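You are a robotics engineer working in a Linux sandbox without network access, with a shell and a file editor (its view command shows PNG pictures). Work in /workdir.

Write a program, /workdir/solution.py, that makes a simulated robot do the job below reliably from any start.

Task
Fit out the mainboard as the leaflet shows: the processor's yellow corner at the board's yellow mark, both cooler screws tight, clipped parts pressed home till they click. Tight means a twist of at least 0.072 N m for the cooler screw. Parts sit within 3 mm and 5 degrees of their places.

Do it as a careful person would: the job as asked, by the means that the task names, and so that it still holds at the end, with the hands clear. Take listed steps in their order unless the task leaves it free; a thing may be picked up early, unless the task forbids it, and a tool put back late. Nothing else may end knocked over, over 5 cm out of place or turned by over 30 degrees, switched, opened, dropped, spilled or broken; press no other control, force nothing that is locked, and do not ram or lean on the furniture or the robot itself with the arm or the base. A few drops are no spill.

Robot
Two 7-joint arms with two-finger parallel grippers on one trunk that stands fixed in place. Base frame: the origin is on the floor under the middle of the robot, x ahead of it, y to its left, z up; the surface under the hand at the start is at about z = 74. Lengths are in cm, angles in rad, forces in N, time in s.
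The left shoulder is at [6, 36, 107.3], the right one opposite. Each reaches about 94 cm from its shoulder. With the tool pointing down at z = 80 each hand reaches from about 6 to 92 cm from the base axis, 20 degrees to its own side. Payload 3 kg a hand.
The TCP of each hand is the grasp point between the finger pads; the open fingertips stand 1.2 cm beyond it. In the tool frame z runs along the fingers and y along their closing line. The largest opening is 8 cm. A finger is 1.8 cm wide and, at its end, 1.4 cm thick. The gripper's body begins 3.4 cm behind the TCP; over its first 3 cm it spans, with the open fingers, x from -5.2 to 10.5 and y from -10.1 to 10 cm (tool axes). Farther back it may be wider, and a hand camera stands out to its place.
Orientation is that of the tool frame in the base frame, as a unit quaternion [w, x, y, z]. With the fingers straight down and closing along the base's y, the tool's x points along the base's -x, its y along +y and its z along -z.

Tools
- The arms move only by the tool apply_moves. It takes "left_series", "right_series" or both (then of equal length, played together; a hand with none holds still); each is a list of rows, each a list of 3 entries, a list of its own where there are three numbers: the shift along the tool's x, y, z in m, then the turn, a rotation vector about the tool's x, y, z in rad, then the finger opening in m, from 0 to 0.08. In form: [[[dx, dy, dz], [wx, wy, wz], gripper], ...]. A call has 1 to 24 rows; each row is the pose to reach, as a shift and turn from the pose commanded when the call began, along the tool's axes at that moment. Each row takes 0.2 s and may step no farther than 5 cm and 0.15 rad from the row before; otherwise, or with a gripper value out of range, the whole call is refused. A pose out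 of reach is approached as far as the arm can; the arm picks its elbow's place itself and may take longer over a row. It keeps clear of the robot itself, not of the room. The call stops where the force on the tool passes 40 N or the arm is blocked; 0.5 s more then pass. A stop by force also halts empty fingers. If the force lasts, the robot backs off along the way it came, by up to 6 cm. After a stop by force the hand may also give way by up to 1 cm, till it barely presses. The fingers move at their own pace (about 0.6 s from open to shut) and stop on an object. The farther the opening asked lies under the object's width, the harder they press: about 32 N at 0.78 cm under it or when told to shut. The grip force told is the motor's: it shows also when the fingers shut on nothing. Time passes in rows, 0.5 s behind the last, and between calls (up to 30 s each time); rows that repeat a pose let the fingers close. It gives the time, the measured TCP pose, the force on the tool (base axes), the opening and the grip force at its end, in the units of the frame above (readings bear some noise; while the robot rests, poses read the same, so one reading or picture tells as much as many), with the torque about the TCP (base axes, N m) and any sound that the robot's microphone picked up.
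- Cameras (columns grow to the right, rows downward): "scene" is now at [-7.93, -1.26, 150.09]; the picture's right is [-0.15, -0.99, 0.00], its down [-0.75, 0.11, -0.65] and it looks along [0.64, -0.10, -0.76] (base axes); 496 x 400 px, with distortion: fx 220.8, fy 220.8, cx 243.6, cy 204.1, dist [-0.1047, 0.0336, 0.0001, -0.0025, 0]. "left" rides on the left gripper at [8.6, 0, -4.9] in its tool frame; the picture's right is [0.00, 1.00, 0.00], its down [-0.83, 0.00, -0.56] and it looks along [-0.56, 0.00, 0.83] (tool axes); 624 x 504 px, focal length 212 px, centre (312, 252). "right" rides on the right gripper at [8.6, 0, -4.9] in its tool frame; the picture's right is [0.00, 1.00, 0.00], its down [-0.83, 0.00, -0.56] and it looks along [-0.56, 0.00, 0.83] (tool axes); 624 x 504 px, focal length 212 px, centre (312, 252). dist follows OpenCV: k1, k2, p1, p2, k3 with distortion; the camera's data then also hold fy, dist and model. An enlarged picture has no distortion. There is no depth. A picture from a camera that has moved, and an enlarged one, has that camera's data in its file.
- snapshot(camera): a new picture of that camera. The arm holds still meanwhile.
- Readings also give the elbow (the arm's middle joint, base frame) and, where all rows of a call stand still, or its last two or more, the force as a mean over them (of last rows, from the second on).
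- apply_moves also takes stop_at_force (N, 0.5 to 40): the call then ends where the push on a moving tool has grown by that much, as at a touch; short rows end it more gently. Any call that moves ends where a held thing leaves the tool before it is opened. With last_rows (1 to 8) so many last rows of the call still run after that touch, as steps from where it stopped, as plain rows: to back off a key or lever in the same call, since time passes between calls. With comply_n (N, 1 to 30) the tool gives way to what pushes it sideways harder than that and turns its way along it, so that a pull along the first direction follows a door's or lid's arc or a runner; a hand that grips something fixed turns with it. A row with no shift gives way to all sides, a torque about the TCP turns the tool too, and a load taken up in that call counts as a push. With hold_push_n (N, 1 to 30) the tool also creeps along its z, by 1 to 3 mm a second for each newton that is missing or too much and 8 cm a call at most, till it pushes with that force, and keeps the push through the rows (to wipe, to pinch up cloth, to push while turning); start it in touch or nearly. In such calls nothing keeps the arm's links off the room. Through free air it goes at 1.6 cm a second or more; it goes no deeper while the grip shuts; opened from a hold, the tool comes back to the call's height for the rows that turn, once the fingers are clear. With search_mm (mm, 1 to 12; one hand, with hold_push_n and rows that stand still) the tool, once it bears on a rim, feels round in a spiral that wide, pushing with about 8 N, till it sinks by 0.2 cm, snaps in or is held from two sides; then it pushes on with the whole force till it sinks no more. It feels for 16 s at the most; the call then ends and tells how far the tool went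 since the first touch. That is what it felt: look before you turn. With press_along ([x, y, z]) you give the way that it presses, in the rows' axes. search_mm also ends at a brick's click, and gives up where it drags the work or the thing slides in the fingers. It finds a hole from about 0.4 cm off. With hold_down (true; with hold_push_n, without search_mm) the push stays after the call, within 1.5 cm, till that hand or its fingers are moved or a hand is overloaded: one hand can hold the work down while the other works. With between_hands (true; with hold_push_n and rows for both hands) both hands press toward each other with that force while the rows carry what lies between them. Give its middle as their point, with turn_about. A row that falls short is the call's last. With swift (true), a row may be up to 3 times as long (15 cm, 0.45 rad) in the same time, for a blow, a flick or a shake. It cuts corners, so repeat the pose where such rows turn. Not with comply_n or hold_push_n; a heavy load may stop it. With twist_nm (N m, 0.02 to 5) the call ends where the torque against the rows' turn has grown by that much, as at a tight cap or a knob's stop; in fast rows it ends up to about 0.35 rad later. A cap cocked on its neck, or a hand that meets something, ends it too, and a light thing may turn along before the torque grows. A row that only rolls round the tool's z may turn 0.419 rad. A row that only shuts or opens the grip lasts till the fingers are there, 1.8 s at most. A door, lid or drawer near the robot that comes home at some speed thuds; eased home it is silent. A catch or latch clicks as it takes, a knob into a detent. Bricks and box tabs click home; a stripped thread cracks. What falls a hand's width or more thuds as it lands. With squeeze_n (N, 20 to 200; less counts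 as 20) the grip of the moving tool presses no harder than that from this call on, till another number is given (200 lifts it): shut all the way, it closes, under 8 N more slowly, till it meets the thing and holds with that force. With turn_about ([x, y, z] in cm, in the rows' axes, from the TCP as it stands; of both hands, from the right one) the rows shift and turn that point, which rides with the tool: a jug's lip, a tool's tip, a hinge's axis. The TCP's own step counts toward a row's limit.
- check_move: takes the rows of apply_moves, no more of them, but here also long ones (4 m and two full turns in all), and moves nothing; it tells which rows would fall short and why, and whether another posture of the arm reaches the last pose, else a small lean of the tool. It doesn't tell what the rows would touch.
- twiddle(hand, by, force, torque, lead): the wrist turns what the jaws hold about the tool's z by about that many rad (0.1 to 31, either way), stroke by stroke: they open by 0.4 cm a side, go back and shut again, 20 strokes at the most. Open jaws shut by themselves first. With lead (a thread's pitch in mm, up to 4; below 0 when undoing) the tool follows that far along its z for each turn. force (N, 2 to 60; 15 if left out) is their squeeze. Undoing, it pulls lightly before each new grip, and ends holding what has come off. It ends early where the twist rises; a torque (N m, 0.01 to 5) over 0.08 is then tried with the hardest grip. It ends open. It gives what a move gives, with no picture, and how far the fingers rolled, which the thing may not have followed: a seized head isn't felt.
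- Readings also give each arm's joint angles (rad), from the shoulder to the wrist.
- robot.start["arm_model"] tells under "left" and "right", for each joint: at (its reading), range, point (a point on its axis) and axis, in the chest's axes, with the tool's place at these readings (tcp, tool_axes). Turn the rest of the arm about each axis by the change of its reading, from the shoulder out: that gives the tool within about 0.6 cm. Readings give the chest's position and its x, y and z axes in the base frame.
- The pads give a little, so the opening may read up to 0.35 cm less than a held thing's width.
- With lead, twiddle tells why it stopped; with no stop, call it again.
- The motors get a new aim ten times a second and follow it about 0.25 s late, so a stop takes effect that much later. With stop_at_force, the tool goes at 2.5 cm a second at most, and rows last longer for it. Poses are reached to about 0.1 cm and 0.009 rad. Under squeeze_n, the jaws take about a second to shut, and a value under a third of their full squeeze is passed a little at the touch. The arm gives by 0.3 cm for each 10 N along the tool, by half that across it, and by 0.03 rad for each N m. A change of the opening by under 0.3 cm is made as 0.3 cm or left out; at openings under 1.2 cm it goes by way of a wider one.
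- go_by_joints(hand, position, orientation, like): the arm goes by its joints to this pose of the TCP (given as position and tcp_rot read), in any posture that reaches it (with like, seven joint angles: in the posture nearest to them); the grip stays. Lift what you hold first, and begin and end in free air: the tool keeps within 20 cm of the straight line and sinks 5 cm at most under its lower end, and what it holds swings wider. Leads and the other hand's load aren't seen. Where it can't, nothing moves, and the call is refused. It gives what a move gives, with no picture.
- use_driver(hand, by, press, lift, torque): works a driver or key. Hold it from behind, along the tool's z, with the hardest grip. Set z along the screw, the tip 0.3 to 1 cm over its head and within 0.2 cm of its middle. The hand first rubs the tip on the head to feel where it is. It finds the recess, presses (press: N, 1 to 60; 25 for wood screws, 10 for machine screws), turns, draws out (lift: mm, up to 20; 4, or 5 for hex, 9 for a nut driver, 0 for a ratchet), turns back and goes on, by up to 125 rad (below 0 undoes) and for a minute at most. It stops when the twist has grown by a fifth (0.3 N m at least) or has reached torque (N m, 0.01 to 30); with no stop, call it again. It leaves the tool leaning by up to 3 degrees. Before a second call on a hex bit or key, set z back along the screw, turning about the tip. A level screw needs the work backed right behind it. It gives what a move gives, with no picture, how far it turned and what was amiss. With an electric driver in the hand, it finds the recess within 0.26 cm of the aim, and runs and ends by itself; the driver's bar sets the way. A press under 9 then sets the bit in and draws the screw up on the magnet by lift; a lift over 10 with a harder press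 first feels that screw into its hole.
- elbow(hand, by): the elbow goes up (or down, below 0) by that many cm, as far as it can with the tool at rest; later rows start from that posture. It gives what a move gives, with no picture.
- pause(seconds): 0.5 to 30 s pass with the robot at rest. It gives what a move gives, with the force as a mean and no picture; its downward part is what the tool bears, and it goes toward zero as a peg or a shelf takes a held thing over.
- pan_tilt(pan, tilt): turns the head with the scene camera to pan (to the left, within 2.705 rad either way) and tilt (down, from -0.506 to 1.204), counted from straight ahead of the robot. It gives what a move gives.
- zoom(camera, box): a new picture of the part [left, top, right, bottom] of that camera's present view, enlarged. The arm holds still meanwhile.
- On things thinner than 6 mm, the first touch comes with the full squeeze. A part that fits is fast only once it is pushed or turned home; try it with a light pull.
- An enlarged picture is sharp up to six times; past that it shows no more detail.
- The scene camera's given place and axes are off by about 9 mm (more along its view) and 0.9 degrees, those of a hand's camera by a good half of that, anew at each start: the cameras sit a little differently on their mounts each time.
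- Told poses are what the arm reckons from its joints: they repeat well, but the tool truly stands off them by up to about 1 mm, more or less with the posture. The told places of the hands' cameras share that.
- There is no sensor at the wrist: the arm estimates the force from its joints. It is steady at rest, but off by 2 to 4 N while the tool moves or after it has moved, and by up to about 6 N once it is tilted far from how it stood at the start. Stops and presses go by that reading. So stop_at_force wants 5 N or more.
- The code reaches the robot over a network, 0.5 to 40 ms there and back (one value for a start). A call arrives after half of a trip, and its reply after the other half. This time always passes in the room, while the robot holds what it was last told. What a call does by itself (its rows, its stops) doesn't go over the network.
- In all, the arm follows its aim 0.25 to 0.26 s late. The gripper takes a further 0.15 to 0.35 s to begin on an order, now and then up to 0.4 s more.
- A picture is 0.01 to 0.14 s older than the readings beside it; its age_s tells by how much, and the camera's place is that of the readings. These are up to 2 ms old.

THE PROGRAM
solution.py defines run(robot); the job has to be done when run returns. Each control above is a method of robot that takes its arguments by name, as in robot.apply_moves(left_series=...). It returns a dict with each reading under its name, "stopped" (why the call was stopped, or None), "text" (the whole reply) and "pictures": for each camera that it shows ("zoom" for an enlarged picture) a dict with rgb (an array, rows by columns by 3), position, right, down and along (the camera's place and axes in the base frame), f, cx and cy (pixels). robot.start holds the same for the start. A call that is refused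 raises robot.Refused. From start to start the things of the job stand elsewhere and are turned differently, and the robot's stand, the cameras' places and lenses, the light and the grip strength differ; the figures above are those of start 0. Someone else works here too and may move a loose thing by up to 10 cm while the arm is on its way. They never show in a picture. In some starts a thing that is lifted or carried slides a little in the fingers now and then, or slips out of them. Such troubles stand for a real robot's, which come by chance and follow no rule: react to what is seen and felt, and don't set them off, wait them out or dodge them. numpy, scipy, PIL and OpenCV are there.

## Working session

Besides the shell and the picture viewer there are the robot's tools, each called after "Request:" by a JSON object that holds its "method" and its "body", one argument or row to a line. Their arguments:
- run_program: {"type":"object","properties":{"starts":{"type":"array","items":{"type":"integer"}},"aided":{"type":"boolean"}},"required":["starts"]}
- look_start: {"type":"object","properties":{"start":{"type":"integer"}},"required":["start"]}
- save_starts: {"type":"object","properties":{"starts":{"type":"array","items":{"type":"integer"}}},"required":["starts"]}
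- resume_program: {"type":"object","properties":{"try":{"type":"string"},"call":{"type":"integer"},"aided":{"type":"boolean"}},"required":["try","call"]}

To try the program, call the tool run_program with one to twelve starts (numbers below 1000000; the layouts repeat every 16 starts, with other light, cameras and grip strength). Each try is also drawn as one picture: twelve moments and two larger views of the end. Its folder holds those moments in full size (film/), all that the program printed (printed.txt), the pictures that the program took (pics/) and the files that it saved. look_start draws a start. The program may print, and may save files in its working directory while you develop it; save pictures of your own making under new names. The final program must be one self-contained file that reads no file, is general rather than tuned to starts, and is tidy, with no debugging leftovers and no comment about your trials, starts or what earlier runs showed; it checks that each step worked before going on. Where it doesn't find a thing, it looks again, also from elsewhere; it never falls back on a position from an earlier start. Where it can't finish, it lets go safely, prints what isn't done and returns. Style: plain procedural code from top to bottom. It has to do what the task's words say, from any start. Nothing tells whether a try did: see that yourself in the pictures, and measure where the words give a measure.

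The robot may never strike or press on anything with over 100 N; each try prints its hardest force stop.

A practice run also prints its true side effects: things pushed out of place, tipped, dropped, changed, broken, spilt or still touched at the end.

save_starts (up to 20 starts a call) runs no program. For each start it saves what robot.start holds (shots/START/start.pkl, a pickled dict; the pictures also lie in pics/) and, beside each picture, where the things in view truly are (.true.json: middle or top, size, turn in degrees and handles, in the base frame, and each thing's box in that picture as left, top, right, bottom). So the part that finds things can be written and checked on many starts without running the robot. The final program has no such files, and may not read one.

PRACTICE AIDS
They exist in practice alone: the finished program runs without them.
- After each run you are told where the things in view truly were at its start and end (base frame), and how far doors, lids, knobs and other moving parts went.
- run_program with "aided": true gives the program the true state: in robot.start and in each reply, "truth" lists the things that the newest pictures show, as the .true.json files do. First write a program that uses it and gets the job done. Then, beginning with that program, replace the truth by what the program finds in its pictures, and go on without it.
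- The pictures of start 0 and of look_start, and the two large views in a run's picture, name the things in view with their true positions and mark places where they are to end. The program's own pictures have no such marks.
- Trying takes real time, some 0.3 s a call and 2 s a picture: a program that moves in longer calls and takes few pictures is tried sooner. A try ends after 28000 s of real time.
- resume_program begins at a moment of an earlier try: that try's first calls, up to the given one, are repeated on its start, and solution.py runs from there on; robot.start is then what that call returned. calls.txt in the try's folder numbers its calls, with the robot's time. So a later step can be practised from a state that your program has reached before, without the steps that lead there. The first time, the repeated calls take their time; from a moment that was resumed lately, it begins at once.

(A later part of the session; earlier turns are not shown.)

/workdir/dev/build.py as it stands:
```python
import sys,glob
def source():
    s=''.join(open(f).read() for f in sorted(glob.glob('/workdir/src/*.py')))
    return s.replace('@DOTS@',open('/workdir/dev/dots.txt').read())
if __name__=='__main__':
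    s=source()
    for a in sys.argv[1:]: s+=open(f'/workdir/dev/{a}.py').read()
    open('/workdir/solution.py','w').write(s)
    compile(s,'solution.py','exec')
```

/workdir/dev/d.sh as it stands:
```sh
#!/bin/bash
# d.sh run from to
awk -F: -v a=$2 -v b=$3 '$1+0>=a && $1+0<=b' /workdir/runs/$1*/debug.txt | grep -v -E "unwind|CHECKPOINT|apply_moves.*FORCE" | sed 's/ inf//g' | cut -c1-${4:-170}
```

```bash
cd /workdir && cat src/d_see.py
```

```text
# ---------------------------------------------------------------- pictures

def as_view(hand, picture):
    return SimpleNamespace(hand=hand, tool=tool(hand), width=width(hand), rgb=picture["rgb"], f=picture["f"],
                           centre=np.array([picture["cx"], picture["cy"]]), maps=[],
                           open=np.ones(picture["rgb"].shape[:2], np.uint8))


def camera(view):
    """The camera's pose; its z looks ahead."""
    return view.tool @ S.mount[view.hand]


def pixels(view, local):
    """The pixels of points that are given in the camera's frame."""
    return view.centre + view.f * local[..., :2] / np.maximum(local[..., 2:], 0.5)


def project(view, points):
    return pixels(view, apply(inverse(camera(view)), points))


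def in_picture(view, spots, margin=0):
    return ((spots >= margin) & (spots < np.array(view.rgb.shape[1::-1]) - margin)).all(-1)


def on_level(view, spots, z):
    """Where the pixels' rays meet the height z."""
    eye = camera(view)
    rays = np.append((spots - view.centre) / view.f, np.ones(spots.shape[:-1] + (1,)), -1) @ eye[:3, :3].T
    return eye[:3, 3] + rays * ((z - eye[2, 3]) / np.minimum(rays[..., 2], -0.05))[..., None]


def sharpness(view, point):
    """Pixels to a cm at this point."""
    return view.f / max(apply(inverse(camera(view)), point)[2], 3)


def step_up(value, edge, softness):
    return np.clip((value - edge) / softness + 0.5, 0, 1)


def colour_maps(view):
    """A pyramid of maps: how much each pixel looks like each of the COLOURS, and its edge's direction."""
    if not view.maps:
        image = cv2.GaussianBlur(view.rgb.astype(np.float32), (0, 0), 0.8) * S.balance[view.hand]
        red, green, blue = cv2.split(image)
        a, b, value = red - (green + blue) / 2, (green - blue) * 0.866, image.max(2)
        saturation, hue = np.hypot(a, b) / (value + 10), np.degrees(np.arctan2(b, a))
        plain = 1 - step_up(saturation, 0.2, 0.12)
        value = value / np.percentile(value[plain >= np.percentile(plain, 70)], 65)
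        across, down = cv2.Sobel(image, -1, 1, 0) / 8, cv2.Sobel(image, -1, 0, 1) / 8
        slope = np.sqrt((across ** 2 + down ** 2).mean(2)) + 1e-3
        weight = slope / (slope ** 2 + 9) / np.sqrt(slope ** 2 + 9)
        maps = [(1 - step_up(np.abs((hue - h + 180) % 360 - 180), 9 if abs(h) < 50 else 20, 8))
                * step_up(saturation, 0.22, 0.14) for h in HUES.values()]
        for name in ("orange", "gold"):
            maps[COLOURS.index(name)] *= step_up(saturation, 0.45, 0.15)
        for name in ("brown", "wood"):
            maps[COLOURS.index(name)] *= 1 - step_up(saturation, 0.55, 0.15)
        maps += [plain * (1 - step_up(value, 0.68, 0.3)), plain * step_up(value, 1.17, 0.25),
                 plain * step_up(value, 1.12, 0.25), 0.5 * plain,
                 plain * step_up(cv2.GaussianBlur(slope, (0, 0), 2), 2.5, 3),
                 weight * (across ** 2 - down ** 2).mean(2), weight * 2 * (across * down).mean(2)]
        level = np.dstack(maps).astype(np.float32)
        for k in range(6):
            scaled = level.copy()
            scaled[..., -2:] /= np.linalg.norm(level[..., -2:], axis=2, keepdims=True) + 0.7 / 1.6 ** k
            view.maps.append(scaled.astype(np.float16))
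            level = cv2.pyrDown(level)
    return view.maps


def cells(image, spots):
    spots = spots.astype(int)
    return spots[..., 1].clip(0, image.shape[0] - 1), spots[..., 0].clip(0, image.shape[1] - 1)


def look_up(view, level, spots, channel):
    maps = colour_maps(view)[level]
    return maps[(*cells(maps, spots / 2 ** level + 0.5 * (level > 0)), channel)] * view.open[cells(view.open, spots)]


def likeness(name, views, poses, blur):
    """How well the thing's colours and edges agree with the pictures in each of the poses, from 0 to 2."""
    if len(poses) > 8000:
        return np.concatenate([likeness(name, views, half, blur) for half in np.array_split(poses, 2)])
    model = model_of(name)
    sums = np.zeros((len(poses), 4))
    for view in views:
        local = inverse(camera(view)) @ poses
        middles = local[:, :3, :3] @ model.middle + local[:, :3, 3]
        reach = model.radius * view.f / np.maximum(middles[:, 2:], 3)
        shown = in_picture(view, pixels(view, middles), -0.5 * reach) & (middles[:, 2] > 3)
        if not shown.any():
            continue
        level = int(np.clip(np.round(np.log2(blur * view.f / np.median(middles[shown, 2]))), 0, 5))
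        sights = (np.einsum("ni,nij->nj", -middles, local[:, :3, :3]) @ SIGHTS.T).argmax(1)
        for sight in np.unique(sights[shown]):
            these = np.flatnonzero(shown & (sights == sight))
            axes, origin = local[these, :3, :3].transpose(0, 2, 1), local[these, None, :3, 3]
            edges, faces = (points[:70 if len(poses) > 3000 else None] for points in model.sketch[sight])
            spots = pixels(view, model.face[faces] @ axes + origin)
            seen = in_picture(view, spots)
            sums[these, 0] += (look_up(view, level, spots, model.colour[faces]) * seen).sum(1) / max(len(faces), 1)
            sums[these, 1] += seen.sum(1) / max(len(faces), 1)
            points = model.edge[edges] @ axes + origin
            spots = pixels(view, points)
            u, v = np.moveaxis(pixels(view, points + 0.01 * model.tangent[edges] @ axes) - spots, -1, 0)
            seen = in_picture(view, spots)
            agree = (v * v - u * u) * look_up(view, level, spots, -2) - 2 * u * v * look_up(view, level, spots, -1)
            sums[these, 2] += (agree / (u * u + v * v + 1e-9) * seen).mean(1)
            sums[these, 3] += seen.mean(1)
    return sums[:, 0] / np.maximum(sums[:, 1], 0.8) + sums[:, 2] / np.maximum(sums[:, 3], 0.8)


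LEVEL = np.array([1, 1, 0, 0, 0, 1])  # the freedom of a thing that rests on the table
FREE = np.ones(6)


def jiggled(name, poses, count, blur, freedom):
    """For each pose, itself and others near it."""
    model = model_of(name)
    steps = S.random.normal(size=(len(poses), count, 6)) * freedom * np.repeat([blur, 1.3 * blur / model.radius], 3)
    steps[:, 0] = 0
    turns = Rotation.from_rotvec(steps[..., 3:].reshape(-1, 3)).as_matrix()
    result = np.repeat(poses[:, None], count, 1)
    middles = result[..., :3, :3] @ model.middle + result[..., :3, 3] + steps[..., :3]
    result[..., :3, :3] = turns.reshape(len(poses), count, 3, 3) @ result[..., :3, :3]
    result[..., :3, 3] = middles - result[..., :3, :3] @ model.middle
    return result


def relief(name):
    """Two maps of the height of all other things, a mm to a cell: with their outlines drawn in, and drawn out."""
    corners = [apply(pose, CORNERS * half) for pose, half in zip(*obstacles(name))]
    maps = np.full((2, 1200, 1600), TABLE, np.float32)
    for heights, rank in zip(maps, (4, 7)):
        for top, k in sorted((np.sort(points[:, 2])[rank], k) for k, points in enumerate(corners)):
            if TABLE < top < TABLE + 8:
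                cv2.fillConvexPoly(heights, cv2.convexHull(np.int32(corners[k][:, 1::-1] * 10 + [800, 0])), top)
    return cv2.erode(cv2.dilate(maps[0], np.ones((3, 3))), np.ones((7, 7))), cv2.dilate(maps[1], np.ones((3, 3)))


def clearance(name, poses, heights):
    """How far the thing in each pose is above a map of heights."""
    if len(poses) > 8000:
        return np.concatenate([clearance(name, half, heights) for half in np.array_split(poses, 2)])
    edge = model_of(name).edge
    points = edge[::len(edge) // 120] @ poses[:, :3, :3].transpose(0, 2, 1) + poses[:, None, :3, 3]
    return (points[..., 2] - heights[cells(heights, points[..., 1::-1] * 10 + [800, 0])]).min(1)


def misfit(name, poses, maps):
    """How far the thing in each pose would be sunk into the things under it, or float above them."""
    sunk, afloat = -clearance(name, poses, maps[0]), clearance(name, poses, maps[1])
    return np.clip(np.maximum(sunk - 0.15, afloat - 0.25), 0, 1)


def best_distinct(name, poses, scores, count, gap):
    """The indices of the best poses that differ from each other."""
    model = model_of(name)
    marks = (model.middle + np.diag(model.half)) @ poses[:, :3, :3].transpose(0, 2, 1) + poses[:, None, :3, 3]
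    left, chosen = np.argsort(-scores)[:2000], []
    while len(left) and len(chosen) < count:
        chosen.append(left[0])
        left = left[np.linalg.norm(marks[left] - marks[left[0]], axis=2).max(1) > gap]
    return chosen


def climb(name, views, poses, blurs, freedom=LEVEL, count=24, maps=None):
    """Improves the best of the guessed poses at ever finer blur; gives poses and scores, best first.

    With maps of the relief, the thing has to rest on that.
    """
    def rated(poses, blur):
        return likeness(name, views, poses, blur) - (misfit(name, poses, maps) if maps else 0)

    scores = rated(poses, blurs[0])
    for blur in blurs:
        poses = poses[best_distinct(name, poses, scores, count, 2.5 * blur)]
        for scale in (1, 0.7, 0.5, 0.35):
            near = jiggled(name, poses, 6 + 6 * int(np.count_nonzero(freedom)), blur * scale, freedom)
            scores = rated(near.reshape(-1, 4, 4), blur).reshape(near.shape[:2])
            poses, scores = near[np.arange(len(near)), scores.argmax(1)], scores.max(1)
        count = max(4, count // 2)
    order = best_distinct(name, poses, scores, count, 2.5 * blurs[-1])
    return poses[order], scores[order]


def swung(postures, yaws):
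    """For each of the yaws, one of the postures, taken at random and turned about the vertical."""
    turns = np.tile(np.eye(4), (len(yaws), 1, 1))
    turns[:, :3, :3] = Rotation.from_euler("z", yaws[:, None]).as_matrix()
    return turns @ np.array(postures)[S.random.integers(len(postures), size=len(yaws))]


def guesses(name, views, postures, count, near, radius):
    """Random poses near a point that put a coloured point of the thing on a pixel of that colour."""
    model = model_of(name)
    poses = []
    for colour in np.unique(model.colour):
        spots = []
        for view in views:
            weights = colour_maps(view)[1][..., colour] * view.open[::2, ::2]
            rows_, columns = np.nonzero(weights > 0.4)
            spots.append(np.column_stack([columns, rows_]) * 2.0 + 0.5)
        spots = [s[np.hypot(*(on_level(view, s, TABLE + 1)[:, :2] - near[:2]).T) < radius]
                 for view, s in zip(views, spots)]
        share = count / len(np.unique(model.colour)) / max(1, sum(map(len, spots)))
        for view, found in zip(views, spots):
            number = int(share * len(found))
            if number:
                turned = swung(postures, S.random.uniform(0, 2 * np.pi, number))
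                points = S.random.choice(model.face[model.colour == colour], number)
                points = np.einsum("nij,nj->ni", turned[:, :3, :3], points) + turned[:, :3, 3]
                turned[:, :2, 3] += (on_level(view, S.random.choice(found, number), points[:, 2]) - points)[:, :2]
                poses.append(turned)
    return np.concatenate(poses) if poses else np.zeros((0, 4, 4))


def find_edges(image, spots, normals, reach):
    """The offset of the nearest clear edge along each normal, in pixels, and its contrast."""
    offsets = np.arange(-reach - 1, reach + 1.01, 0.5)
    profile = 0
    for sideways in (-1.5, 0, 1.5):
        grid = (spots + sideways * normals[:, ::-1] * [1, -1])[:, None] + offsets[:, None] * normals[:, None] - 0.5
        profile = profile + cv2.remap(image, grid.astype(np.float32), None, cv2.INTER_LINEAR,
                                      borderMode=cv2.BORDER_REPLICATE) / 3
    slope = np.linalg.norm(profile[:, 2:] - profile[:, :-2], axis=-1)
    before, middle, after = slope[:, :-2], slope[:, 1:-1], slope[:, 2:]
    peaks = middle * (middle >= before) * (middle > after)
    best = np.arange(len(spots)), (np.sqrt(peaks) * np.exp(-1.4 * (offsets[2:-2] / reach) ** 2)).argmax(1)
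    bend = np.minimum(before - 2 * middle + after, -1e-6)
    return offsets[2:-2][best[1]] + np.clip(0.25 * (before - after) / bend, -0.5, 0.5)[best], peaks[best]


def placed(boxes, pose):
    return pose @ boxes[0], boxes[1]


def joined(*groups):
    return np.concatenate([g[0] for g in groups]), np.concatenate([g[1] for g in groups])


def fingers_in(view):
    poses, halves = hand_boxes(view.width)
    return view.tool @ poses[:7], halves[:7]


def refine(name, views, pose, prior, spread, pivot, others=None, reach=0.15):
    """Fits the thing's edges to the pictures. Gives the pose and the share of its edges that were found.

    The pose may leave the prior by about the spread, along and about the pivot's axes.
    """
    model = model_of(name)
    images = [cv2.GaussianBlur(view.rgb.astype(np.float32), (0, 0), 0.8) for view in views]
    seen = []
    for view in views:
        eye = camera(view)[:3, 3]
        chosen = np.flatnonzero(visible_edges(model, apply(inverse(pose), eye), model.cores))
        points = apply(pose, model.edge[chosen])
        clear = in_picture(view, project(view, points), 6) & (points[:, 2] > TABLE - 0.1)
        hiding = fingers_in(view)
        seen.append(chosen[clear & ~covered(points, eye, joined(hiding, others) if others else hiding)])
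    if sum(map(len, seen)) < 20:
        return pose, 0.0
    for stage in reach * np.array([1, 0.7, 0.5, 0.35, 0.25, 0.25]):
        slopes, misses, weights, limits = [], [], [], []
        for view, image, chosen in zip(views, images, seen):
            if len(chosen) == 0:
                continue
            points = apply(pose, model.edge[chosen])
            spots = project(view, points)
            along = unit(project(view, apply(pose, model.edge[chosen] + 0.01 * model.tangent[chosen])) - spots)
            normals = along[:, ::-1] * [1, -1]
            scale = sharpness(view, points.mean(0))
            span = np.ceil(max(2.5, stage * scale) * 2) / 2
            offsets, contrast = find_edges(image, spots, normals, span)
            slope = np.column_stack([((project(view, points + 0.001 * axis) - spots) * normals).sum(1) * 1000
                                     for axis in pivot[:3, :3].T])
            slopes.append(np.hstack([slope, np.cross(apply(inverse(pivot), points), slope)]))
            misses.append(offsets)
            weights.append(np.minimum(contrast / 10, 1) * (contrast > 2.2))
            limits.append(np.tile([span / 4, max(1.2, 0.025 * scale)], (len(chosen), 1)))
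        slopes, misses, weights, limits = map(np.concatenate, (slopes, misses, weights, limits))
        away = six_of(inverse(pivot) @ pose @ inverse(prior) @ pivot)
        firmness = np.diag(max(10, len(misses) / 25) / np.square(spread))
        step = np.zeros(6)
        for _ in range(8):
            weighted = slopes.T * weights / (1 + ((misses - slopes @ step) / limits[:, 0]) ** 2)
            step = np.linalg.solve(weighted @ slopes + firmness, weighted @ misses - firmness @ away)
        pose = pivot @ nudge(step) @ inverse(pivot) @ pose
    found = (np.abs(misses - slopes @ step) < limits[:, 1]) & (weights > 0)
    ways = np.abs(model.tangent[np.concatenate(seen)]).argmax(1)
    return pose, float(np.average(found, weights=np.bincount(ways)[ways] ** -0.5))  # a rare direction tells more


# ---------------------------------------------------------------- the board's dots

def gold_dots(view, board):
    """The pixels of small yellow spots."""
    red, green, blue = cv2.split(view.rgb.astype(np.float32))
    yellow = (red + green) / 2 - blue
    size = max(0.058 * sharpness(view, on_level(view, np.array(view.rgb.shape[1::-1]) / 2, board[2, 3])), 0.9)
    peak = cv2.GaussianBlur(yellow, (0, 0), size) - cv2.GaussianBlur(yellow, (0, 0), 2.2 * size)
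    v, u = np.nonzero((peak == cv2.dilate(peak, np.ones((int(2 * size) * 2 + 1,) * 2))) & (peak > 3))
    inner = in_picture(view, np.column_stack([u, v]), 3 * size + 2)
    u, v = u[inner], v[inner]
    du, dv = (peak[v, u + 1] - peak[v, u - 1]) / 2, (peak[v + 1, u] - peak[v - 1, u]) / 2
    uu, vv = peak[v, u + 1] + peak[v, u - 1] - 2 * peak[v, u], peak[v + 1, u] + peak[v - 1, u] - 2 * peak[v, u]
    uv = (peak[v + 1, u + 1] + peak[v - 1, u - 1] - peak[v + 1, u - 1] - peak[v - 1, u + 1]) / 4
    bend = uu * vv - uv * uv
    spots = np.column_stack([u - (vv * du - uv * dv) / (bend + 1e-9), v - (uu * dv - uv * du) / (bend + 1e-9)])
    return spots[bend > 0.15 * (uu + vv) ** 2] + 0.5


def match_dots(view, board, doubt):
    """Pairs the picture's dots with the board's, if the board is within doubt cm of this pose.

    Gives the board's pose as this picture shows it, and the paired dots and pixels; or None.
    """
    spots = gold_dots(view, board)
    found = apply(inverse(board), on_level(view, spots, board[2, 3]))[:, :2]
    spots, found = (a[(np.abs(found) < 12 + doubt).all(1)] for a in (spots, found))
    if len(spots) < 7:
        return None
    best, middle, bins = 0, found.mean(0), np.arange(-doubt, doubt + 0.05, 0.05)
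    for scale in 1 + 0.01 * np.arange(-int(3 * doubt), int(3 * doubt) + 1):
        for angle in 0.7 * np.arange(-int(3 * doubt), int(3 * doubt) + 1):
            moved = middle + scale * (found - middle) @ turn("z", angle)[:2, :2].T
            offsets = (DOTS[None, :, :2] - moved[:, None]).reshape(-1, 2)
            votes = np.histogram2d(*offsets[(np.abs(offsets) < doubt).all(1)].T, bins=[bins, bins])[0]
            votes = cv2.GaussianBlur(votes, (0, 0), 1.2, borderType=cv2.BORDER_CONSTANT)
            if votes.max() > best:
                best, aligned = votes.max(), moved + bins[list(np.unravel_index(votes.argmax(), votes.shape))] + 0.025
    if not best:
        return None
    gaps, nearest = cKDTree(DOTS[:, :2]).query(aligned)
    paired, six = gaps < 0.15, np.zeros(6)
    pivot, scale = board @ shift(*middle), sharpness(view, apply(board, [*middle, 0]))
    spread = doubt * np.array([0.5, 0.5, 0.3, 0.006, 0.006, 0.02])

    def moved_board(six):
        return pivot @ nudge(six) @ inverse(pivot) @ board

    def misses(six):
        seen = project(view, apply(moved_board(six), DOTS[nearest[paired]]))
        return np.append((seen - spots[paired]) / (0.01 * scale), six / spread)

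    for gate in (0.1, 0.06, 0.04):
        if paired.sum() < 7:
            return None
        six = least_squares(misses, six, loss="soft_l1", x_scale=spread).x
        gaps, nearest = cKDTree(project(view, apply(moved_board(six), DOTS))).query(spots)
        paired = gaps < gate * scale
    if paired.sum() < max(7, 0.25 * len(spots)):
        return None
    return moved_board(six), DOTS[nearest[paired]], spots[paired]


def calibrate(matches, board):
    """Finds how each camera sits on its hand from the dots in several views. Gives the board's pose."""
    spread = np.concatenate([[0.7] * 3, [0.015] * 3] * 2 + [[3, 3, 0.05, 0.0005, 0.0005, 0.2]]
                            + [[0.025] * 3 + [0.001] * 3] * len(matches))

    def misses(unknown):
        sixes = unknown.reshape(-1, 6)
        result = [unknown / spread]
        for (view, dots, spots), slack in zip(matches, sixes[3:]):
            eye = camera(view) @ nudge(sixes[HANDS.index(view.hand)]) @ nudge(slack)
            result.append((pixels(view, apply(inverse(eye) @ board @ nudge(sixes[2]), dots)) - spots).ravel() / 0.4)
        return np.concatenate(result)

    sixes = least_squares(misses, 0 * spread, x_scale=spread).x.reshape(-1, 6)
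    S.mount = {hand: S.mount[hand] @ nudge(six) for hand, six in zip(HANDS, sixes)}
    return board @ nudge(sixes[2])
```

```bash
cd /workdir && dev/d.sh 042_start225 714 830 220; sed -n '715,772p' runs/042_start225/calls.txt | cut -c1-150
```

```text
714: TRUE moved network card [67.8, -6.1, 78.8] 87.0 0 first [ 57.1 -24.5  77.6  -9.    0.1]
714: inspect video card (75.18 -23.92 76.30 y-141.2 t90.0) (75.08 -23.94 76.31 y-141.7 t90.0) 0.65 [1.416]
717: inspect video card (75.18 -23.92 76.30 y-141.2 t90.0) (75.09 -23.91 76.27 y-141.9 t87.9) 0.83 [1.399]
717: plan video card None 15
717: pick video card right [-3.10 0.36 3.17 | 26.7 -103.4 -125.5] 7.7411111111111115
718: Trying again: the right hand has no clear way
722: inspect video card (75.09 -23.91 76.27 y-141.9 t87.9) (75.12 -23.93 76.26 y-141.9 t87.9) 0.93 [1.488]
725: inspect video card (75.09 -23.91 76.27 y-141.9 t87.9) (75.11 -23.93 76.22 y-141.9 t87.6) 0.83 [1.4]
725: plan video card None 15
725: pick video card right [-3.10 0.36 3.17 | 26.7 -103.4 -125.5] 7.7411111111111115
726: Trying again: the right hand has no clear way
730: inspect video card (75.11 -23.93 76.22 y-141.9 t87.6) (75.08 -23.92 76.21 y-141.8 t87.6) 0.94 [1.481]
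733: inspect video card (75.11 -23.93 76.22 y-141.9 t87.6) (75.08 -23.92 76.19 y-141.8 t87.4) 0.85 [1.404]
733: plan video card None 15
733: pick video card right [7.40 0.36 3.44 | 26.7 -103.4 -125.5] 7.201111111111111
738: hover video card [0.02 0.00 -0.00 | 0.0 -0.0 -0.0] 0.78 2.5
743: reach in [0.06 -0.01 0.01 | -0.2 0.0 0.1]
744: shut 5.76 5.79 r f[-1.1,0.0,0.6] tq[0.11,-0.36,0.17] w5.76 g36 | 
747: TRUE held video card off(tool) [-0.39 -0.12  1.49] in tool [-6.14 -0.18  0.43] yaw -145.0 tilt 90 belief (75.13 -23.93 80.35 y-142.1 t98.5)
747: in hand video card [-0.12 0.05 0.23 | -0.1 0.0 -0.1] 0.34 5.7
747: seat costs
747: handover (66.17 -27.39 87.12 y180.0 t53.2) [-1.30 -0.97 5.56 | 37.4 -0.0 -176.1] 2.1
753: TRUE held video card off(tool) [ 1.75 -0.19  6.93] in tool [-4.   -0.25  5.86] yaw -133.0 tilt 56 belief (66.19 -27.43 87.13 y179.8 t53.3)
753: in hand video card [0.09 0.02 0.25 | 0.0 -0.2 -0.0] 0.53 5.62
756: TRUE held video card off(tool) [ 1.66 -0.21  6.7 ] in tool [-4.   -0.25  5.86] yaw -133.0 tilt 56 belief (66.09 -27.30 86.95 y179.7 t53.3)
756: taker sees [0.01 -0.06 0.00 | -0.0 0.0 -0.0] 0.25
761: reach in [-0.02 0.05 -0.03 | -0.0 -0.0 0.2]
762: shut 0.0 2.1 l f[2.2,-0.7,0.7] tq[0.03,0.3,-0.4] w0.00 g26 | 
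764: Trying again: the other hand did not get hold of the video card
765: put down video card (57.08 -51.38 75.97 y180.0 t90.0)
770: TRUE held video card off(tool) [-0.67 -0.16 -0.07] in tool [-6.33 -0.2  -0.91] yaw -180.0 tilt 90 belief (57.10 -51.41 79.09 y-179.9 t89.9)
770: TRUE moved card holder [56.6, -45.1, 75.4] -121.0 0 first [ 57.2 -25.   75.4  -9.    0. ]
770: in hand video card [-0.60 -0.11 -0.52 | 0.1 5.3 0.2] 0.8 5.59
780: TRUE moved video card [54.8, -49.5, 77.2] -173.0 72 first [ 71.6 -22.3  75.5 -14.2   8.8]
780: inspect video card (57.08 -51.38 75.97 y180.0 t90.0) (59.35 -52.98 75.97 y-173.8 t90.0) 0.51 [1.233]
783: inspect video card (57.08 -51.38 75.97 y180.0 t90.0) (57.05 -52.49 76.56 y-169.6 t80.3) 0.43 [1.102]
804: moved holder (57.21 -25.10 74.00 y-90.0 t0.0) (56.59 -45.18 74.00 y-120.6 t0.0)
819: inspect video card (56.92 -52.70 77.14 y-172.9 t71.8) (56.95 -52.67 77.37 y-173.2 t70.9) 0.82 [1.47]
822: inspect video card (56.92 -52.70 77.14 y-172.9 t71.8) (56.92 -52.73 77.30 y-172.9 t72.4) 0.79 [1.403]
822: plan video card None 33
822: pick video card right [7.40 0.10 3.44 | -0.0 -127.3 -127.3] 6.59
826: hover video card [0.13 0.04 0.00 | 0.0 -0.1 -0.1] 0.8 2.0
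829: reach in [-0.01 -0.03 0.02 | 0.0 0.3 -0.1]
830: shut 5.59 5.79 r f[-2.3,-0.2,0.3] tq[0.21,-0.36,0.03] w5.59 g36 | 
715 993.2 s apply_moves
716 994.2 s pause
717 994.2 s zoom
718 998.0 s apply_moves
719 1001.0 s elbow
720 1004.3 s apply_moves
721 1005.3 s pause
722 1005.3 s zoom
723 1008.9 s apply_moves
724 1009.9 s pause
725 1009.9 s zoom
726 1012.7 s apply_moves
727 1015.8 s elbow
728 1019.1 s apply_moves
729 1020.1 s pause
730 1020.1 s zoom
731 1023.7 s apply_moves
732 1024.7 s pause
733 1024.7 s zoom
734 1027.8 s apply_moves
735 1030.2 s apply_moves
736 1032.5 s apply_moves
737 1033.5 s pause
738 1033.5 s zoom
739 1034.5 s apply_moves
740 1035.5 s pause
741 1036.2 s apply_moves
742 1037.2 s pause
743 1038.9 s apply_moves
744 1040.5 s apply_moves
745 1042.3 s apply_moves
746 1043.3 s pause
747 1043.3 s zoom
748 1045.6 s apply_moves
749 1049.0 s apply_moves
750 1051.9 s apply_moves
751 1054.6 s apply_moves
752 1055.6 s pause
753 1055.6 s zoom
754 1058.4 s apply_moves
755 1059.4 s pause
756 1059.4 s zoom
757 1060.1 s apply_moves
758 1061.1 s pause
759 1061.8 s apply_moves
760 1062.8 s pause
761 1065.1 s apply_moves
762 1066.2 s apply_moves
763 1067.3 s apply_moves
764 1069.4 s apply_moves
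765 1070.5 s apply_moves
766 1074.1 s apply_moves
767 1076.8 s apply_moves
768 1080.1 s apply_moves
769 1081.1 s pause
770 1081.1 s zoom
771 1082.5 s apply_moves
772 1083.5 s pause
```

```bash
cd /workdir && cat dev/v.py dev/off.py; python3 dev/v.py "042_start225:738,747,753,756,770" 3 0.8
```

```text
exec(open('/workdir/dev/off.py').read())
# usage: v.py "run:tags|call ranges;run:..." [cols] [scale] [raw]
ims=[];labels=[]
for spec in sys.argv[1].split(';'):
    run,sel=(spec.split(':')+[''])[:2];L=load(run+'*')
    if sel and sel[0].isdigit():
        R=[tuple(map(int,(r.split('-')*2)[:2])) for r in sel.split(',')];L=[l for l in L if any(a<=l['call']<=b for a,b in R)]
    elif sel: L=[l for l in L if l['tag'] in sel.split(',')]
    for l in L:
        S.mount=l['mount'];v=l['view']
        it=[(l.get('name',l['tag']),l['pose'])] if l.get('pose') is not None else []
        it+=l.get('more',[])
        ims.append(draw(v,it,r=1) if len(sys.argv)<5 else v.rgb);labels.append('%d %s'%(l['call'],l['tag']))
mont(ims,int(sys.argv[2]) if len(sys.argv)>2 else 4,sc=float(sys.argv[3]) if len(sys.argv)>3 else .5,labels=labels)
import sys,pickle,glob,time
sys.path.insert(0,'/workdir/dev')
from build import source
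exec(compile(source(),'SRC','exec'))
np.set_printoptions(precision=3,suppress=True,linewidth=170)
def load(run):
    L=pickle.load(open(glob.glob(f'/workdir/runs/{run}/log.pkl')[-1],'rb'))
    for l in L:
        for v in (l.get('view'),l.get('old')):
            if v is not None and v.rgb.ndim<3: v.rgb=cv2.imdecode(v.rgb,1);v.open=cv2.imdecode(v.open,0)
    return L
def mont(ims,cols,out='/tmp/a.png',sc=1,gam=0.75,labels=None):
    h=max(i.shape[0] for i in ims);w=max(i.shape[1] for i in ims)
    rows=(len(ims)+cols-1)//cols
    M=np.zeros((rows*h,cols*w,3),np.uint8)
    for i,im in enumerate(ims):
        im=(255*(np.clip(im,0,255)/255.)**gam).astype(np.uint8).copy()
        if im.ndim==2: im=np.dstack([im]*3)
        if labels: cv2.putText(im,str(labels[i]),(4,24),0,0.55/sc,(255,255,0),2)
        M[(i//cols)*h:(i//cols)*h+im.shape[0],(i%cols)*w:(i%cols)*w+im.shape[1]]=im
    if sc!=1: M=cv2.resize(M,None,fx=sc,fy=sc,interpolation=cv2.INTER_AREA)
    cv2.imwrite(out,M[...,::-1])
def oldview(l):
    T=l.get('tool')
    if T is None: T=shift(*l['pose'][0]);T[:3,:3]=l['pose'][1]
    q=Rotation.from_matrix(T[:3,:3]).as_quat();h=l['hand']
    S.reading={h+'_tcp_rot':[q[3],*q[:3]],h+'_position':T[:3,3],h+'_grip_width':l.get('g',8)}
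    v=as_view(h,l['cam']);v.tag=l['tag'];v.truth=l.get('truth');return v
def fresh():
    CAM=shift(8.6,0,-4.9);CAM[:3,:3]=np.array([[0,1,0],[-0.8264,0,-0.563],[-0.563,0,0.8264]]).T;S.mount={h:CAM.copy() for h in HANDS};S.balance={h:np.ones(3,np.float32) for h in HANDS};S.random=np.random.default_rng(0)
S.models={};fresh()
def draw(v,items,im=None,col=(255,0,255),r=1):
    im=v.rgb.copy() if im is None else im
    for n,p in items:
        m=model_of(n);e=visible_edges(m,apply(inverse(p),camera(v)[:3,3]),m.cores)
        for u in project(v,apply(p,m.edge[e])):
            if abs(u).max()<2000: cv2.circle(im,(int(u[0]*4-2),int(u[1]*4-2)),int(r*3),col,-1,shift=2)
    return im
def show(p): return '(%.2f %.2f %.2f y%.1f t%.1f)'%(*p[:3,3],heading(p),np.degrees(np.arccos(min(1,p[2,2]))))
def six(p): return '[%.2f %.2f %.2f | %.1f %.1f %.1f]'%(*p[:3,3],*np.degrees(rotation_vector(p)))
def state(path):
    d=pickle.load(open(glob.glob('/workdir/runs/'+path)[0],'rb'))[-1];vars(S).update(d)
def ray(v,uv):
    c=camera(v);return c[:3,3],unit(c[:3,:3]@np.append((np.array(uv)-v.centre)/v.f,1))
def tri(*obs):
    A=0;b=0
    for v,uv in obs:
        o,d=ray(v,uv);M=np.eye(3)-np.outer(d,d);A=A+M;b=b+M@o
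    p=np.linalg.solve(A,b);return p,[np.linalg.norm(np.cross(p-ray(v,uv)[0],ray(v,uv)[1])).round(3) for v,uv in obs]
def fake(widths={}):
    S.reading={}
    for h in HANDS:
        T=S.aim[h];q=Rotation.from_matrix(T[:3,:3]).as_quat()
        S.reading.update({h+'_tcp_rot':[q[3],*q[:3]],h+'_position':T[:3,3],h+'_grip_width':widths.get(h,S.opening[h]),h+'_joint angles':postures(h,[T])[0][0]})
def why(hand,start,goal,others,n=12):
    own=carried(hand);ends=gaps([start,goal],own,others);print('ends',ends,'rooms',postures(hand,[start,goal])[1],'j7',postures(hand,[start,goal])[0][:,6])
    for k,way in enumerate(plain_ways(hand,start,goal)):
        fine=np.array([p for a,b in zip([start]+way,way) for p in line(a,b,1.5,4)])
        lee=[e+0.3*np.linalg.norm(fine[:,:2,3]-p[:2,3],axis=1)-0.15 for e,p in zip(ends,(start,goal))]
        g=gaps(fine,own,others)-np.minimum(np.min(lee,0),1.5);a,room=postures(hand,[start]+way)
        if k%3==0 and k<3*n: print(k,len(way),'top %.0f gap %.2f at %d/%d room %.2f at %d dj %.1f arm %.1f'%(fine[:,2,3].max(),g.min(),g.argmin(),len(g),room[2:].min(),room[2:].argmin(),np.abs(np.diff(a[:,6])).max(),arm_gaps(hand,a).min()))
```

View /tmp/a.png

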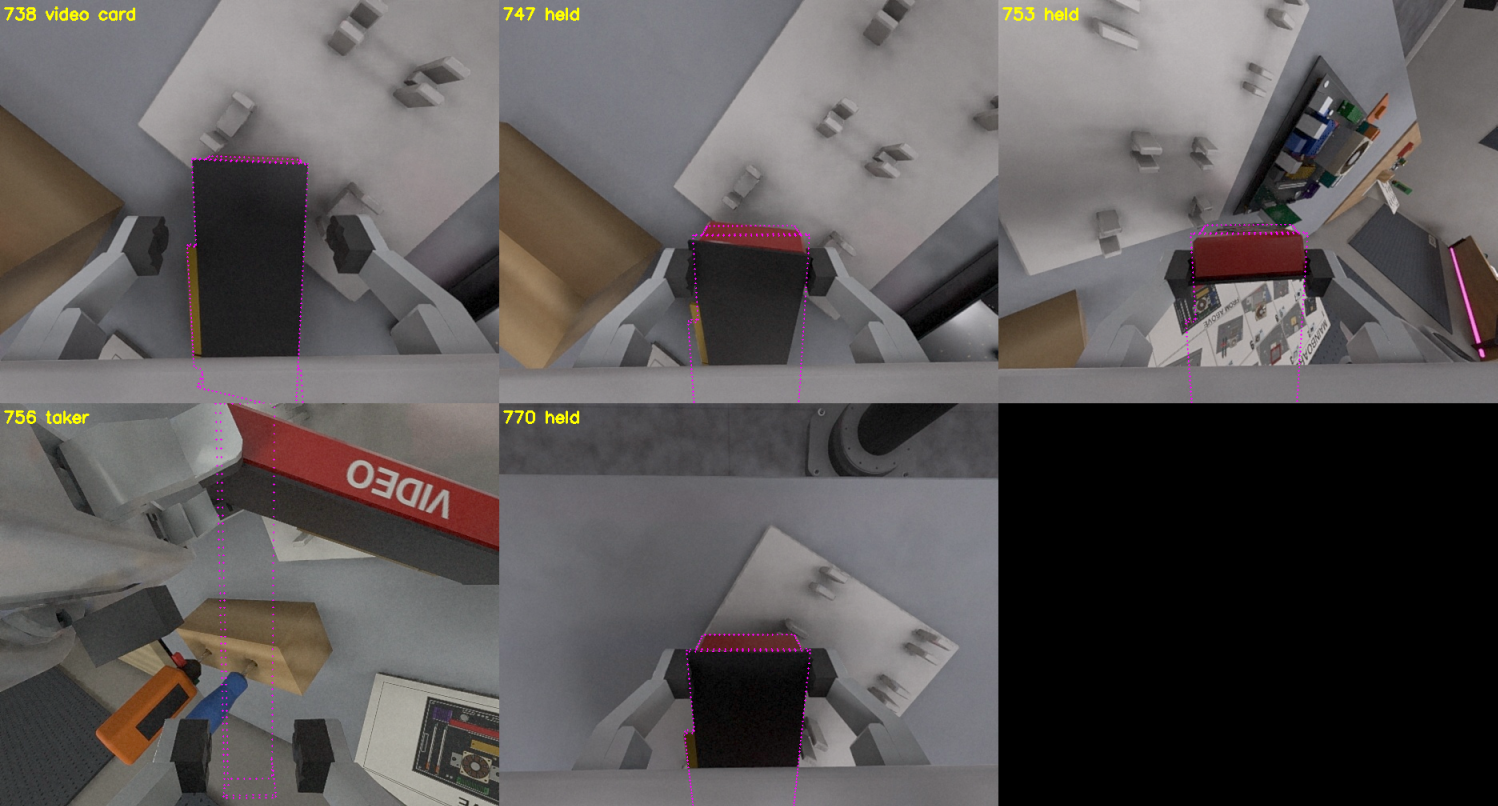

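```bash
cd /workdir && for d in runs/03[6-9]* runs/04[02]*; do if grep -q "pick video" $d/debug.txt 2>/dev/null; then echo "== $d"; grep -E "pick video|TRUE held video|in hand video|shut [56]" $d/debug.txt | awk '/pick video/{f=1} f' | sed 's/TRUE held video card//; s/in tool.*tilt/tilt/; s/belief.*//; s/ r f.*//; s/ l f.*//' | cut -c1-100 | head -8; fi; done; ls runs/042_start225; cat runs/042_start225/printed.txt | tail -20
```

```text
== runs/037_start160
171: pick video card right [7.40 0.10 3.44 | -90.0 -0.0 0.0] 6.59
180: shut 5.59 5.79
183:  off(tool) [ 0.18 -0.02 -0.08] tilt 94 
183: in hand video card [0.02 0.08 -0.02 | -0.0 0.2 -0.2] 0.95 5.59
193:  off(tool) [ 0.08  0.02 -0.03] tilt 49 
193: in hand video card [0.03 0.01 -0.01 | -0.0 -0.2 -0.1] 0.8 5.59
196:  off(tool) [ 0.14  0.03 -0.  ] tilt 49 
205:  off(tool) [0.1  0.09 0.07] tilt 49 
== runs/037_start161
198: pick video card right [-3.10 0.36 3.17 | 26.7 -103.4 -125.5] 7.7411111111111115
205: pick video card right [7.40 0.36 3.44 | 26.7 -103.4 -125.5] 7.201111111111111
214: shut 5.71 5.79
217:  off(tool) [-0.33 -0.13  0.58] tilt 92 
217: in hand video card [-0.17 -0.08 -0.06 | -1.8 6.7 0.2] 0.62 5.65
224:  off(tool) [-0.13 -0.05  0.08] tilt 43 
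224: in hand video card [-0.04 -0.01 0.01 | -0.3 1.2 -0.2] 0.62 5.65
227:  off(tool) [-0.09 -0.05 -0.05] tilt 43 
== runs/037_start165
167: pick video card right [-1.30 -0.93 5.30 | -20.0 -0.0 0.0] 3.9211111111111108
184: pick video card right [-1.30 -0.93 5.30 | -0.0 -31.3 -177.3] 3.9211111111111108
197:  off(tool) [-0.   -0.03 -0.79] tilt 34 
197: in hand video card [-0.02 0.04 -0.19 | -0.1 0.9 0.1] 0.73 2.1
203:  off(tool) [ 0.07 -0.06 -0.57] tilt 0 
204:  off(tool) [ 0.07 -0.06 -0.57] tilt 0 
204: in hand video card [0.01 0.00 -0.02 | -0.0 -0.1 0.0] 0.7 2.1
== runs/037_start170
214: pick video card right [0.30 -0.93 5.30 | -0.0 -0.0 -180.0] 2.8099999999999996
226:  off(tool) [ 0.07 -0.06  0.07] tilt 28 
226: in hand video card [0.01 -0.01 -0.11 | 0.1 0.1 -0.0] 0.75 2.1
232:  off(tool) [ 0.01 -0.05  0.11] tilt 0 
233:  off(tool) [ 0.01 -0.05  0.11] tilt 0 
233: in hand video card [-0.00 -0.00 -0.04 | 0.0 -0.1 0.0] 0.73 2.1
240:  off(tool) [-0.02 -0.08  0.17] tilt 0 
241:  off(tool) [-0.02 -0.08  0.17] tilt 0 
== runs/037_start174
170: pick video card right [0.30 -0.93 5.30 | -0.0 -0.0 -180.0] 2.8099999999999996
181:  off(tool) [-0.19 -0.03  0.14] tilt 1 
181: in hand video card [-0.00 -0.06 0.26 | -0.1 -1.0 0.0] 0.82 2.09
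184:  off(tool) [-0.13  0.04 -0.19] tilt 0 
185:  off(tool) [-0.13  0.04 -0.19] tilt 0 
185: in hand video card [-0.19 0.12 -0.34 | 0.3 -0.0 0.0] 0.81 2.09
192:  off(tool) [ 0.04 -0.11  0.23] tilt 0 
193:  off(tool) [ 0.04 -0.11  0.23] tilt 0 
== runs/038_start179
791: pick video card right [7.40 0.26 3.44 | -89.6 -9.4 9.4] 6.59
807: shut 5.58 5.79
810:  off(tool) [ 0.06  0.07 -0.12] tilt 88 
810: in hand video card [-0.01 0.06 -0.02 | -0.2 0.2 -0.4] 0.89 5.58
819:  off(tool) [ 0.04  0.09 -0.01] tilt 63 
819: in hand video card [0.01 0.03 -0.00 | 0.1 -0.1 -0.2] 0.88 5.58
822:  off(tool) [ 0.03  0.08 -0.01] tilt 63 
831:  off(tool) [0.11 0.02 0.1 ] tilt 63 
== runs/038_start182
722: pick video card right [7.40 0.26 3.44 | -89.6 -9.4 9.4] 6.59
731: shut 5.6 5.79
734:  off(tool) [ 0.1   0.05 -0.08] tilt 95 
734: in hand video card [0.00 0.08 -0.02 | -0.9 0.5 0.1] 0.77 5.6
742:  off(tool) [ 0.21  0.14 -0.06] tilt 65 
742: in hand video card [0.02 0.00 -0.01 | -0.5 -0.1 -0.1] 0.87 5.6
745:  off(tool) [ 0.2   0.14 -0.06] tilt 65 
754:  off(tool) [-0.16 -0.02  0.02] tilt 64 
== runs/038_start185
928: pick video card right [-3.10 0.10 3.17 | -0.0 -127.3 -127.3] 7.13
941: shut 6.38 6.33
944:  off(tool) [ 0.04  0.09 -0.06] tilt 90 
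944: in hand video card [-0.01 0.03 -0.04 | -0.0 0.0 -0.0] 0.85 6.38
947:  off(tool) [-0.04  0.04 -0.01] tilt 90 
947: in hand video card [0.00 0.01 -0.00 | 0.2 0.0 -0.0] 0.82 6.38
958: pick video card right [7.40 0.10 3.44 | -0.0 -127.3 -127.3] 6.59
967: shut 5.59 5.79
== runs/038_start187
714: pick video card right [7.40 0.10 3.44 | -0.0 -127.3 -127.3] 6.59
725: shut 5.59 5.79
728:  off(tool) [-0.1  -0.11 -0.03] tilt 90 
728: in hand video card [-0.02 -0.09 0.03 | 0.2 -0.2 -0.4] 0.85 5.59
739:  off(tool) [-0.11 -0.04 -0.01] tilt 49 
739: in hand video card [-0.01 -0.01 0.01 | -0.0 0.2 -0.0] 0.85 5.59
742:  off(tool) [-0.03  0.02 -0.02] tilt 49 
751:  off(tool) [0.14 0.06 0.1 ] tilt 49 
== runs/039_start187
207: pick video card right [7.40 0.10 3.44 | -0.0 -127.3 -127.3] 6.59
227: shut 5.59 5.79
230:  off(tool) [-0.09 -0.07  0.05] tilt 90 
230: in hand video card [0.02 -0.09 0.03 | -0.1 -0.1 -0.3] 0.94 5.59
240:  off(tool) [-0.05 -0.09 -0.01] tilt 45 
240: in hand video card [-0.02 -0.01 0.01 | -0.1 0.1 -0.1] 0.8 5.59
243:  off(tool) [-0.05 -0.09 -0.02] tilt 45 
258:  off(tool) [ 0.12 -0.01  0.06] tilt 45 
== runs/039_start190
216: pick video card right [0.30 -0.97 5.30 | -0.0 -0.0 -180.0] 2.9000000000000004
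227:  off(tool) [-0.1  -0.03  0.17] tilt 0 
227: in hand video card [0.01 0.08 0.02 | 0.2 -0.6 -0.2] 0.91 2.09
230:  off(tool) [-0.03 -0.06  0.17] tilt 0 
231:  off(tool) [-0.03 -0.06  0.17] tilt 0 
231: in hand video card [-0.00 -0.00 -0.01 | -0.0 0.2 0.0] 0.83 2.09
== runs/042_start224
800: pick video card right [7.40 0.10 3.44 | -90.0 -0.0 0.0] 6.59
809: shut 5.59 5.79
812:  off(tool) [ 0.12  0.14 -0.09] tilt 94 
812: in hand video card [0.01 0.07 -0.05 | -0.0 -0.2 0.1] 0.97 5.59
821:  off(tool) [ 0.15  0.08 -0.02] tilt 48 
821: in hand video card [0.03 0.01 -0.01 | 0.0 -0.4 -0.2] 0.81 5.59
824:  off(tool) [0.14 0.02 0.01] tilt 48 
833:  off(tool) [0.13 0.07 0.05] tilt 49 
== runs/042_start225
717: pick video card right [-3.10 0.36 3.17 | 26.7 -103.4 -125.5] 7.7411111111111115
725: pick video card right [-3.10 0.36 3.17 | 26.7 -103.4 -125.5] 7.7411111111111115
733: pick video card right [7.40 0.36 3.44 | 26.7 -103.4 -125.5] 7.201111111111111
744: shut 5.76 5.79
747:  off(tool) [-0.39 -0.12  1.49] tilt 90 
747: in hand video card [-0.12 0.05 0.23 | -0.1 0.0 -0.1] 0.34 5.7
753:  off(tool) [ 1.75 -0.19  6.93] tilt 56 
753: in hand video card [0.09 0.02 0.25 | 0.0 -0.2 -0.0] 0.53 5.62
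== runs/042_start229
724: pick video card right [-1.30 -0.97 5.30 | -20.0 -0.0 0.0] 4.011111111111111
741:  off(tool) [0.05 0.05 0.16] tilt 34 
741: in hand video card [-0.10 0.02 0.37 | -0.5 -0.3 0.1] 0.69 2.09
745:  off(tool) [ 0.08  0.01 -0.23] tilt 1 
746:  off(tool) [ 0.08  0.01 -0.23] tilt 1 
746: in hand video card [-0.01 0.00 0.01 | -0.3 -0.0 0.1] 0.82 2.09
== runs/042_start232
688: pick video card right [-3.10 0.36 3.17 | 24.2 -114.0 -114.0] 7.13
699: shut 6.38 6.33
702:  off(tool) [ 0.05  0.04 -0.07] tilt 87 
702: in hand video card [0.02 0.04 -0.03 | 0.1 -0.1 0.3] 0.79 6.38
710:  off(tool) [-0.02 -0.06 -0.04] tilt 38 
710: in hand video card [0.00 0.00 -0.00 | 0.0 -0.1 -0.0] 0.78 6.38
713:  off(tool) [-0.03 -0.08 -0.07] tilt 38 
734:  off(tool) [ 0.01 -0.02  0.1 ] tilt 38 
== runs/042_start233
763: pick video card right [-3.10 0.10 3.17 | -0.0 -127.3 -127.3] 7.13
772: shut 6.38 6.33
792: pick video card right [-3.10 0.26 3.17 | 12.7 121.0 121.0] 7.13
801: shut 6.38 6.33
804:  off(tool) [ 0.05 -0.   -0.05] tilt 90 
804: in hand video card [0.05 0.02 -0.01 | 0.0 -0.1 -0.0] 0.9 6.38
808:  off(tool) [-0.04 -0.   -0.  ] tilt 90 
808: in hand video card [0.00 -0.01 -0.01 | -0.2 -0.1 0.0] 0.93 6.38
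== runs/042_start236
708: pick video card right [7.40 0.26 3.44 | -89.6 -9.4 9.4] 6.59
716: shut 5.6 5.79
719:  off(tool) [ 0.21  0.07 -0.08] tilt 96 
719: in hand video card [-0.46 0.03 0.15 | -1.7 1.2 0.6] 0.77 5.6
730:  off(tool) [0.58 0.01 0.12] tilt 65 
730: in hand video card [-0.07 -0.03 0.06 | 0.5 -2.1 0.3] 0.78 5.59
733:  off(tool) [ 0.66  0.01 -0.14] tilt 65 
742:  off(tool) [ 0.59 -0.02 -0.25] tilt 65 
== runs/042_start239
690: pick video card right [7.40 0.10 3.44 | -90.0 -0.0 0.0] 6.59
701: shut 5.59 5.79
704:  off(tool) [ 0.11  0.2  -0.01] tilt 90 
704: in hand video card [0.02 0.09 -0.04 | -0.6 -0.2 -0.1] 0.92 5.59
713:  off(tool) [ 0.11  0.13 -0.11] tilt 49 
713: in hand video card [0.03 0.01 -0.02 | -0.3 0.1 0.0] 0.91 5.59
716:  off(tool) [ 0.09  0.11 -0.08] tilt 49 
731:  off(tool) [-0.04  0.    0.1 ] tilt 49 
calls.txt
debug.txt
film
film.png
log.pkl
pics
printed.txt
solution.py
state_chipset_sink_282.pkl
state_cooler_319.pkl
state_drive_518.pkl
state_drive_534.pkl
state_drive_sink_245.pkl
state_fan_590.pkl
state_frame_132.pkl
state_low_sink_168.pkl
state_meeting_407.pkl
state_meeting_468.pkl
state_meeting_756.pkl
state_meeting_843.pkl
state_memory_1_633.pkl
state_memory_2_671.pkl
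state_network_card_711.pkl
state_noway_718.pkl
state_noway_726.pkl
state_over_chipset_sink_268.pkl
state_over_cooler_301.pkl
state_over_drive_sink_232.pkl
state_over_fan_572.pkl
state_over_frame_121.pkl
state_over_low_sink_151.pkl
state_over_memory_1_621.pkl
state_over_memory_2_660.pkl
state_over_network_card_696.pkl
state_over_processor_88.pkl
state_over_screw_1_424.pkl
state_over_screw_2_483.pkl
state_over_tall_sink_193.pkl
state_over_video_card_861.pkl
state_picked_screw_1_395.pkl
state_picked_screw_2_456.pkl
state_picked_video_card_747.pkl
state_picked_video_card_833.pkl
state_processor_99.pkl
state_screw_1_439.pkl
state_screw_2_498.pkl
state_stock_55.pkl
state_tall_sink_207.pkl
state_tight_551.pkl
state_video_card_875.pkl
718 the right hand has no clear way
726 the right hand has no clear way
764 the other hand did not get hold of the video card
877 ALL DONE
```

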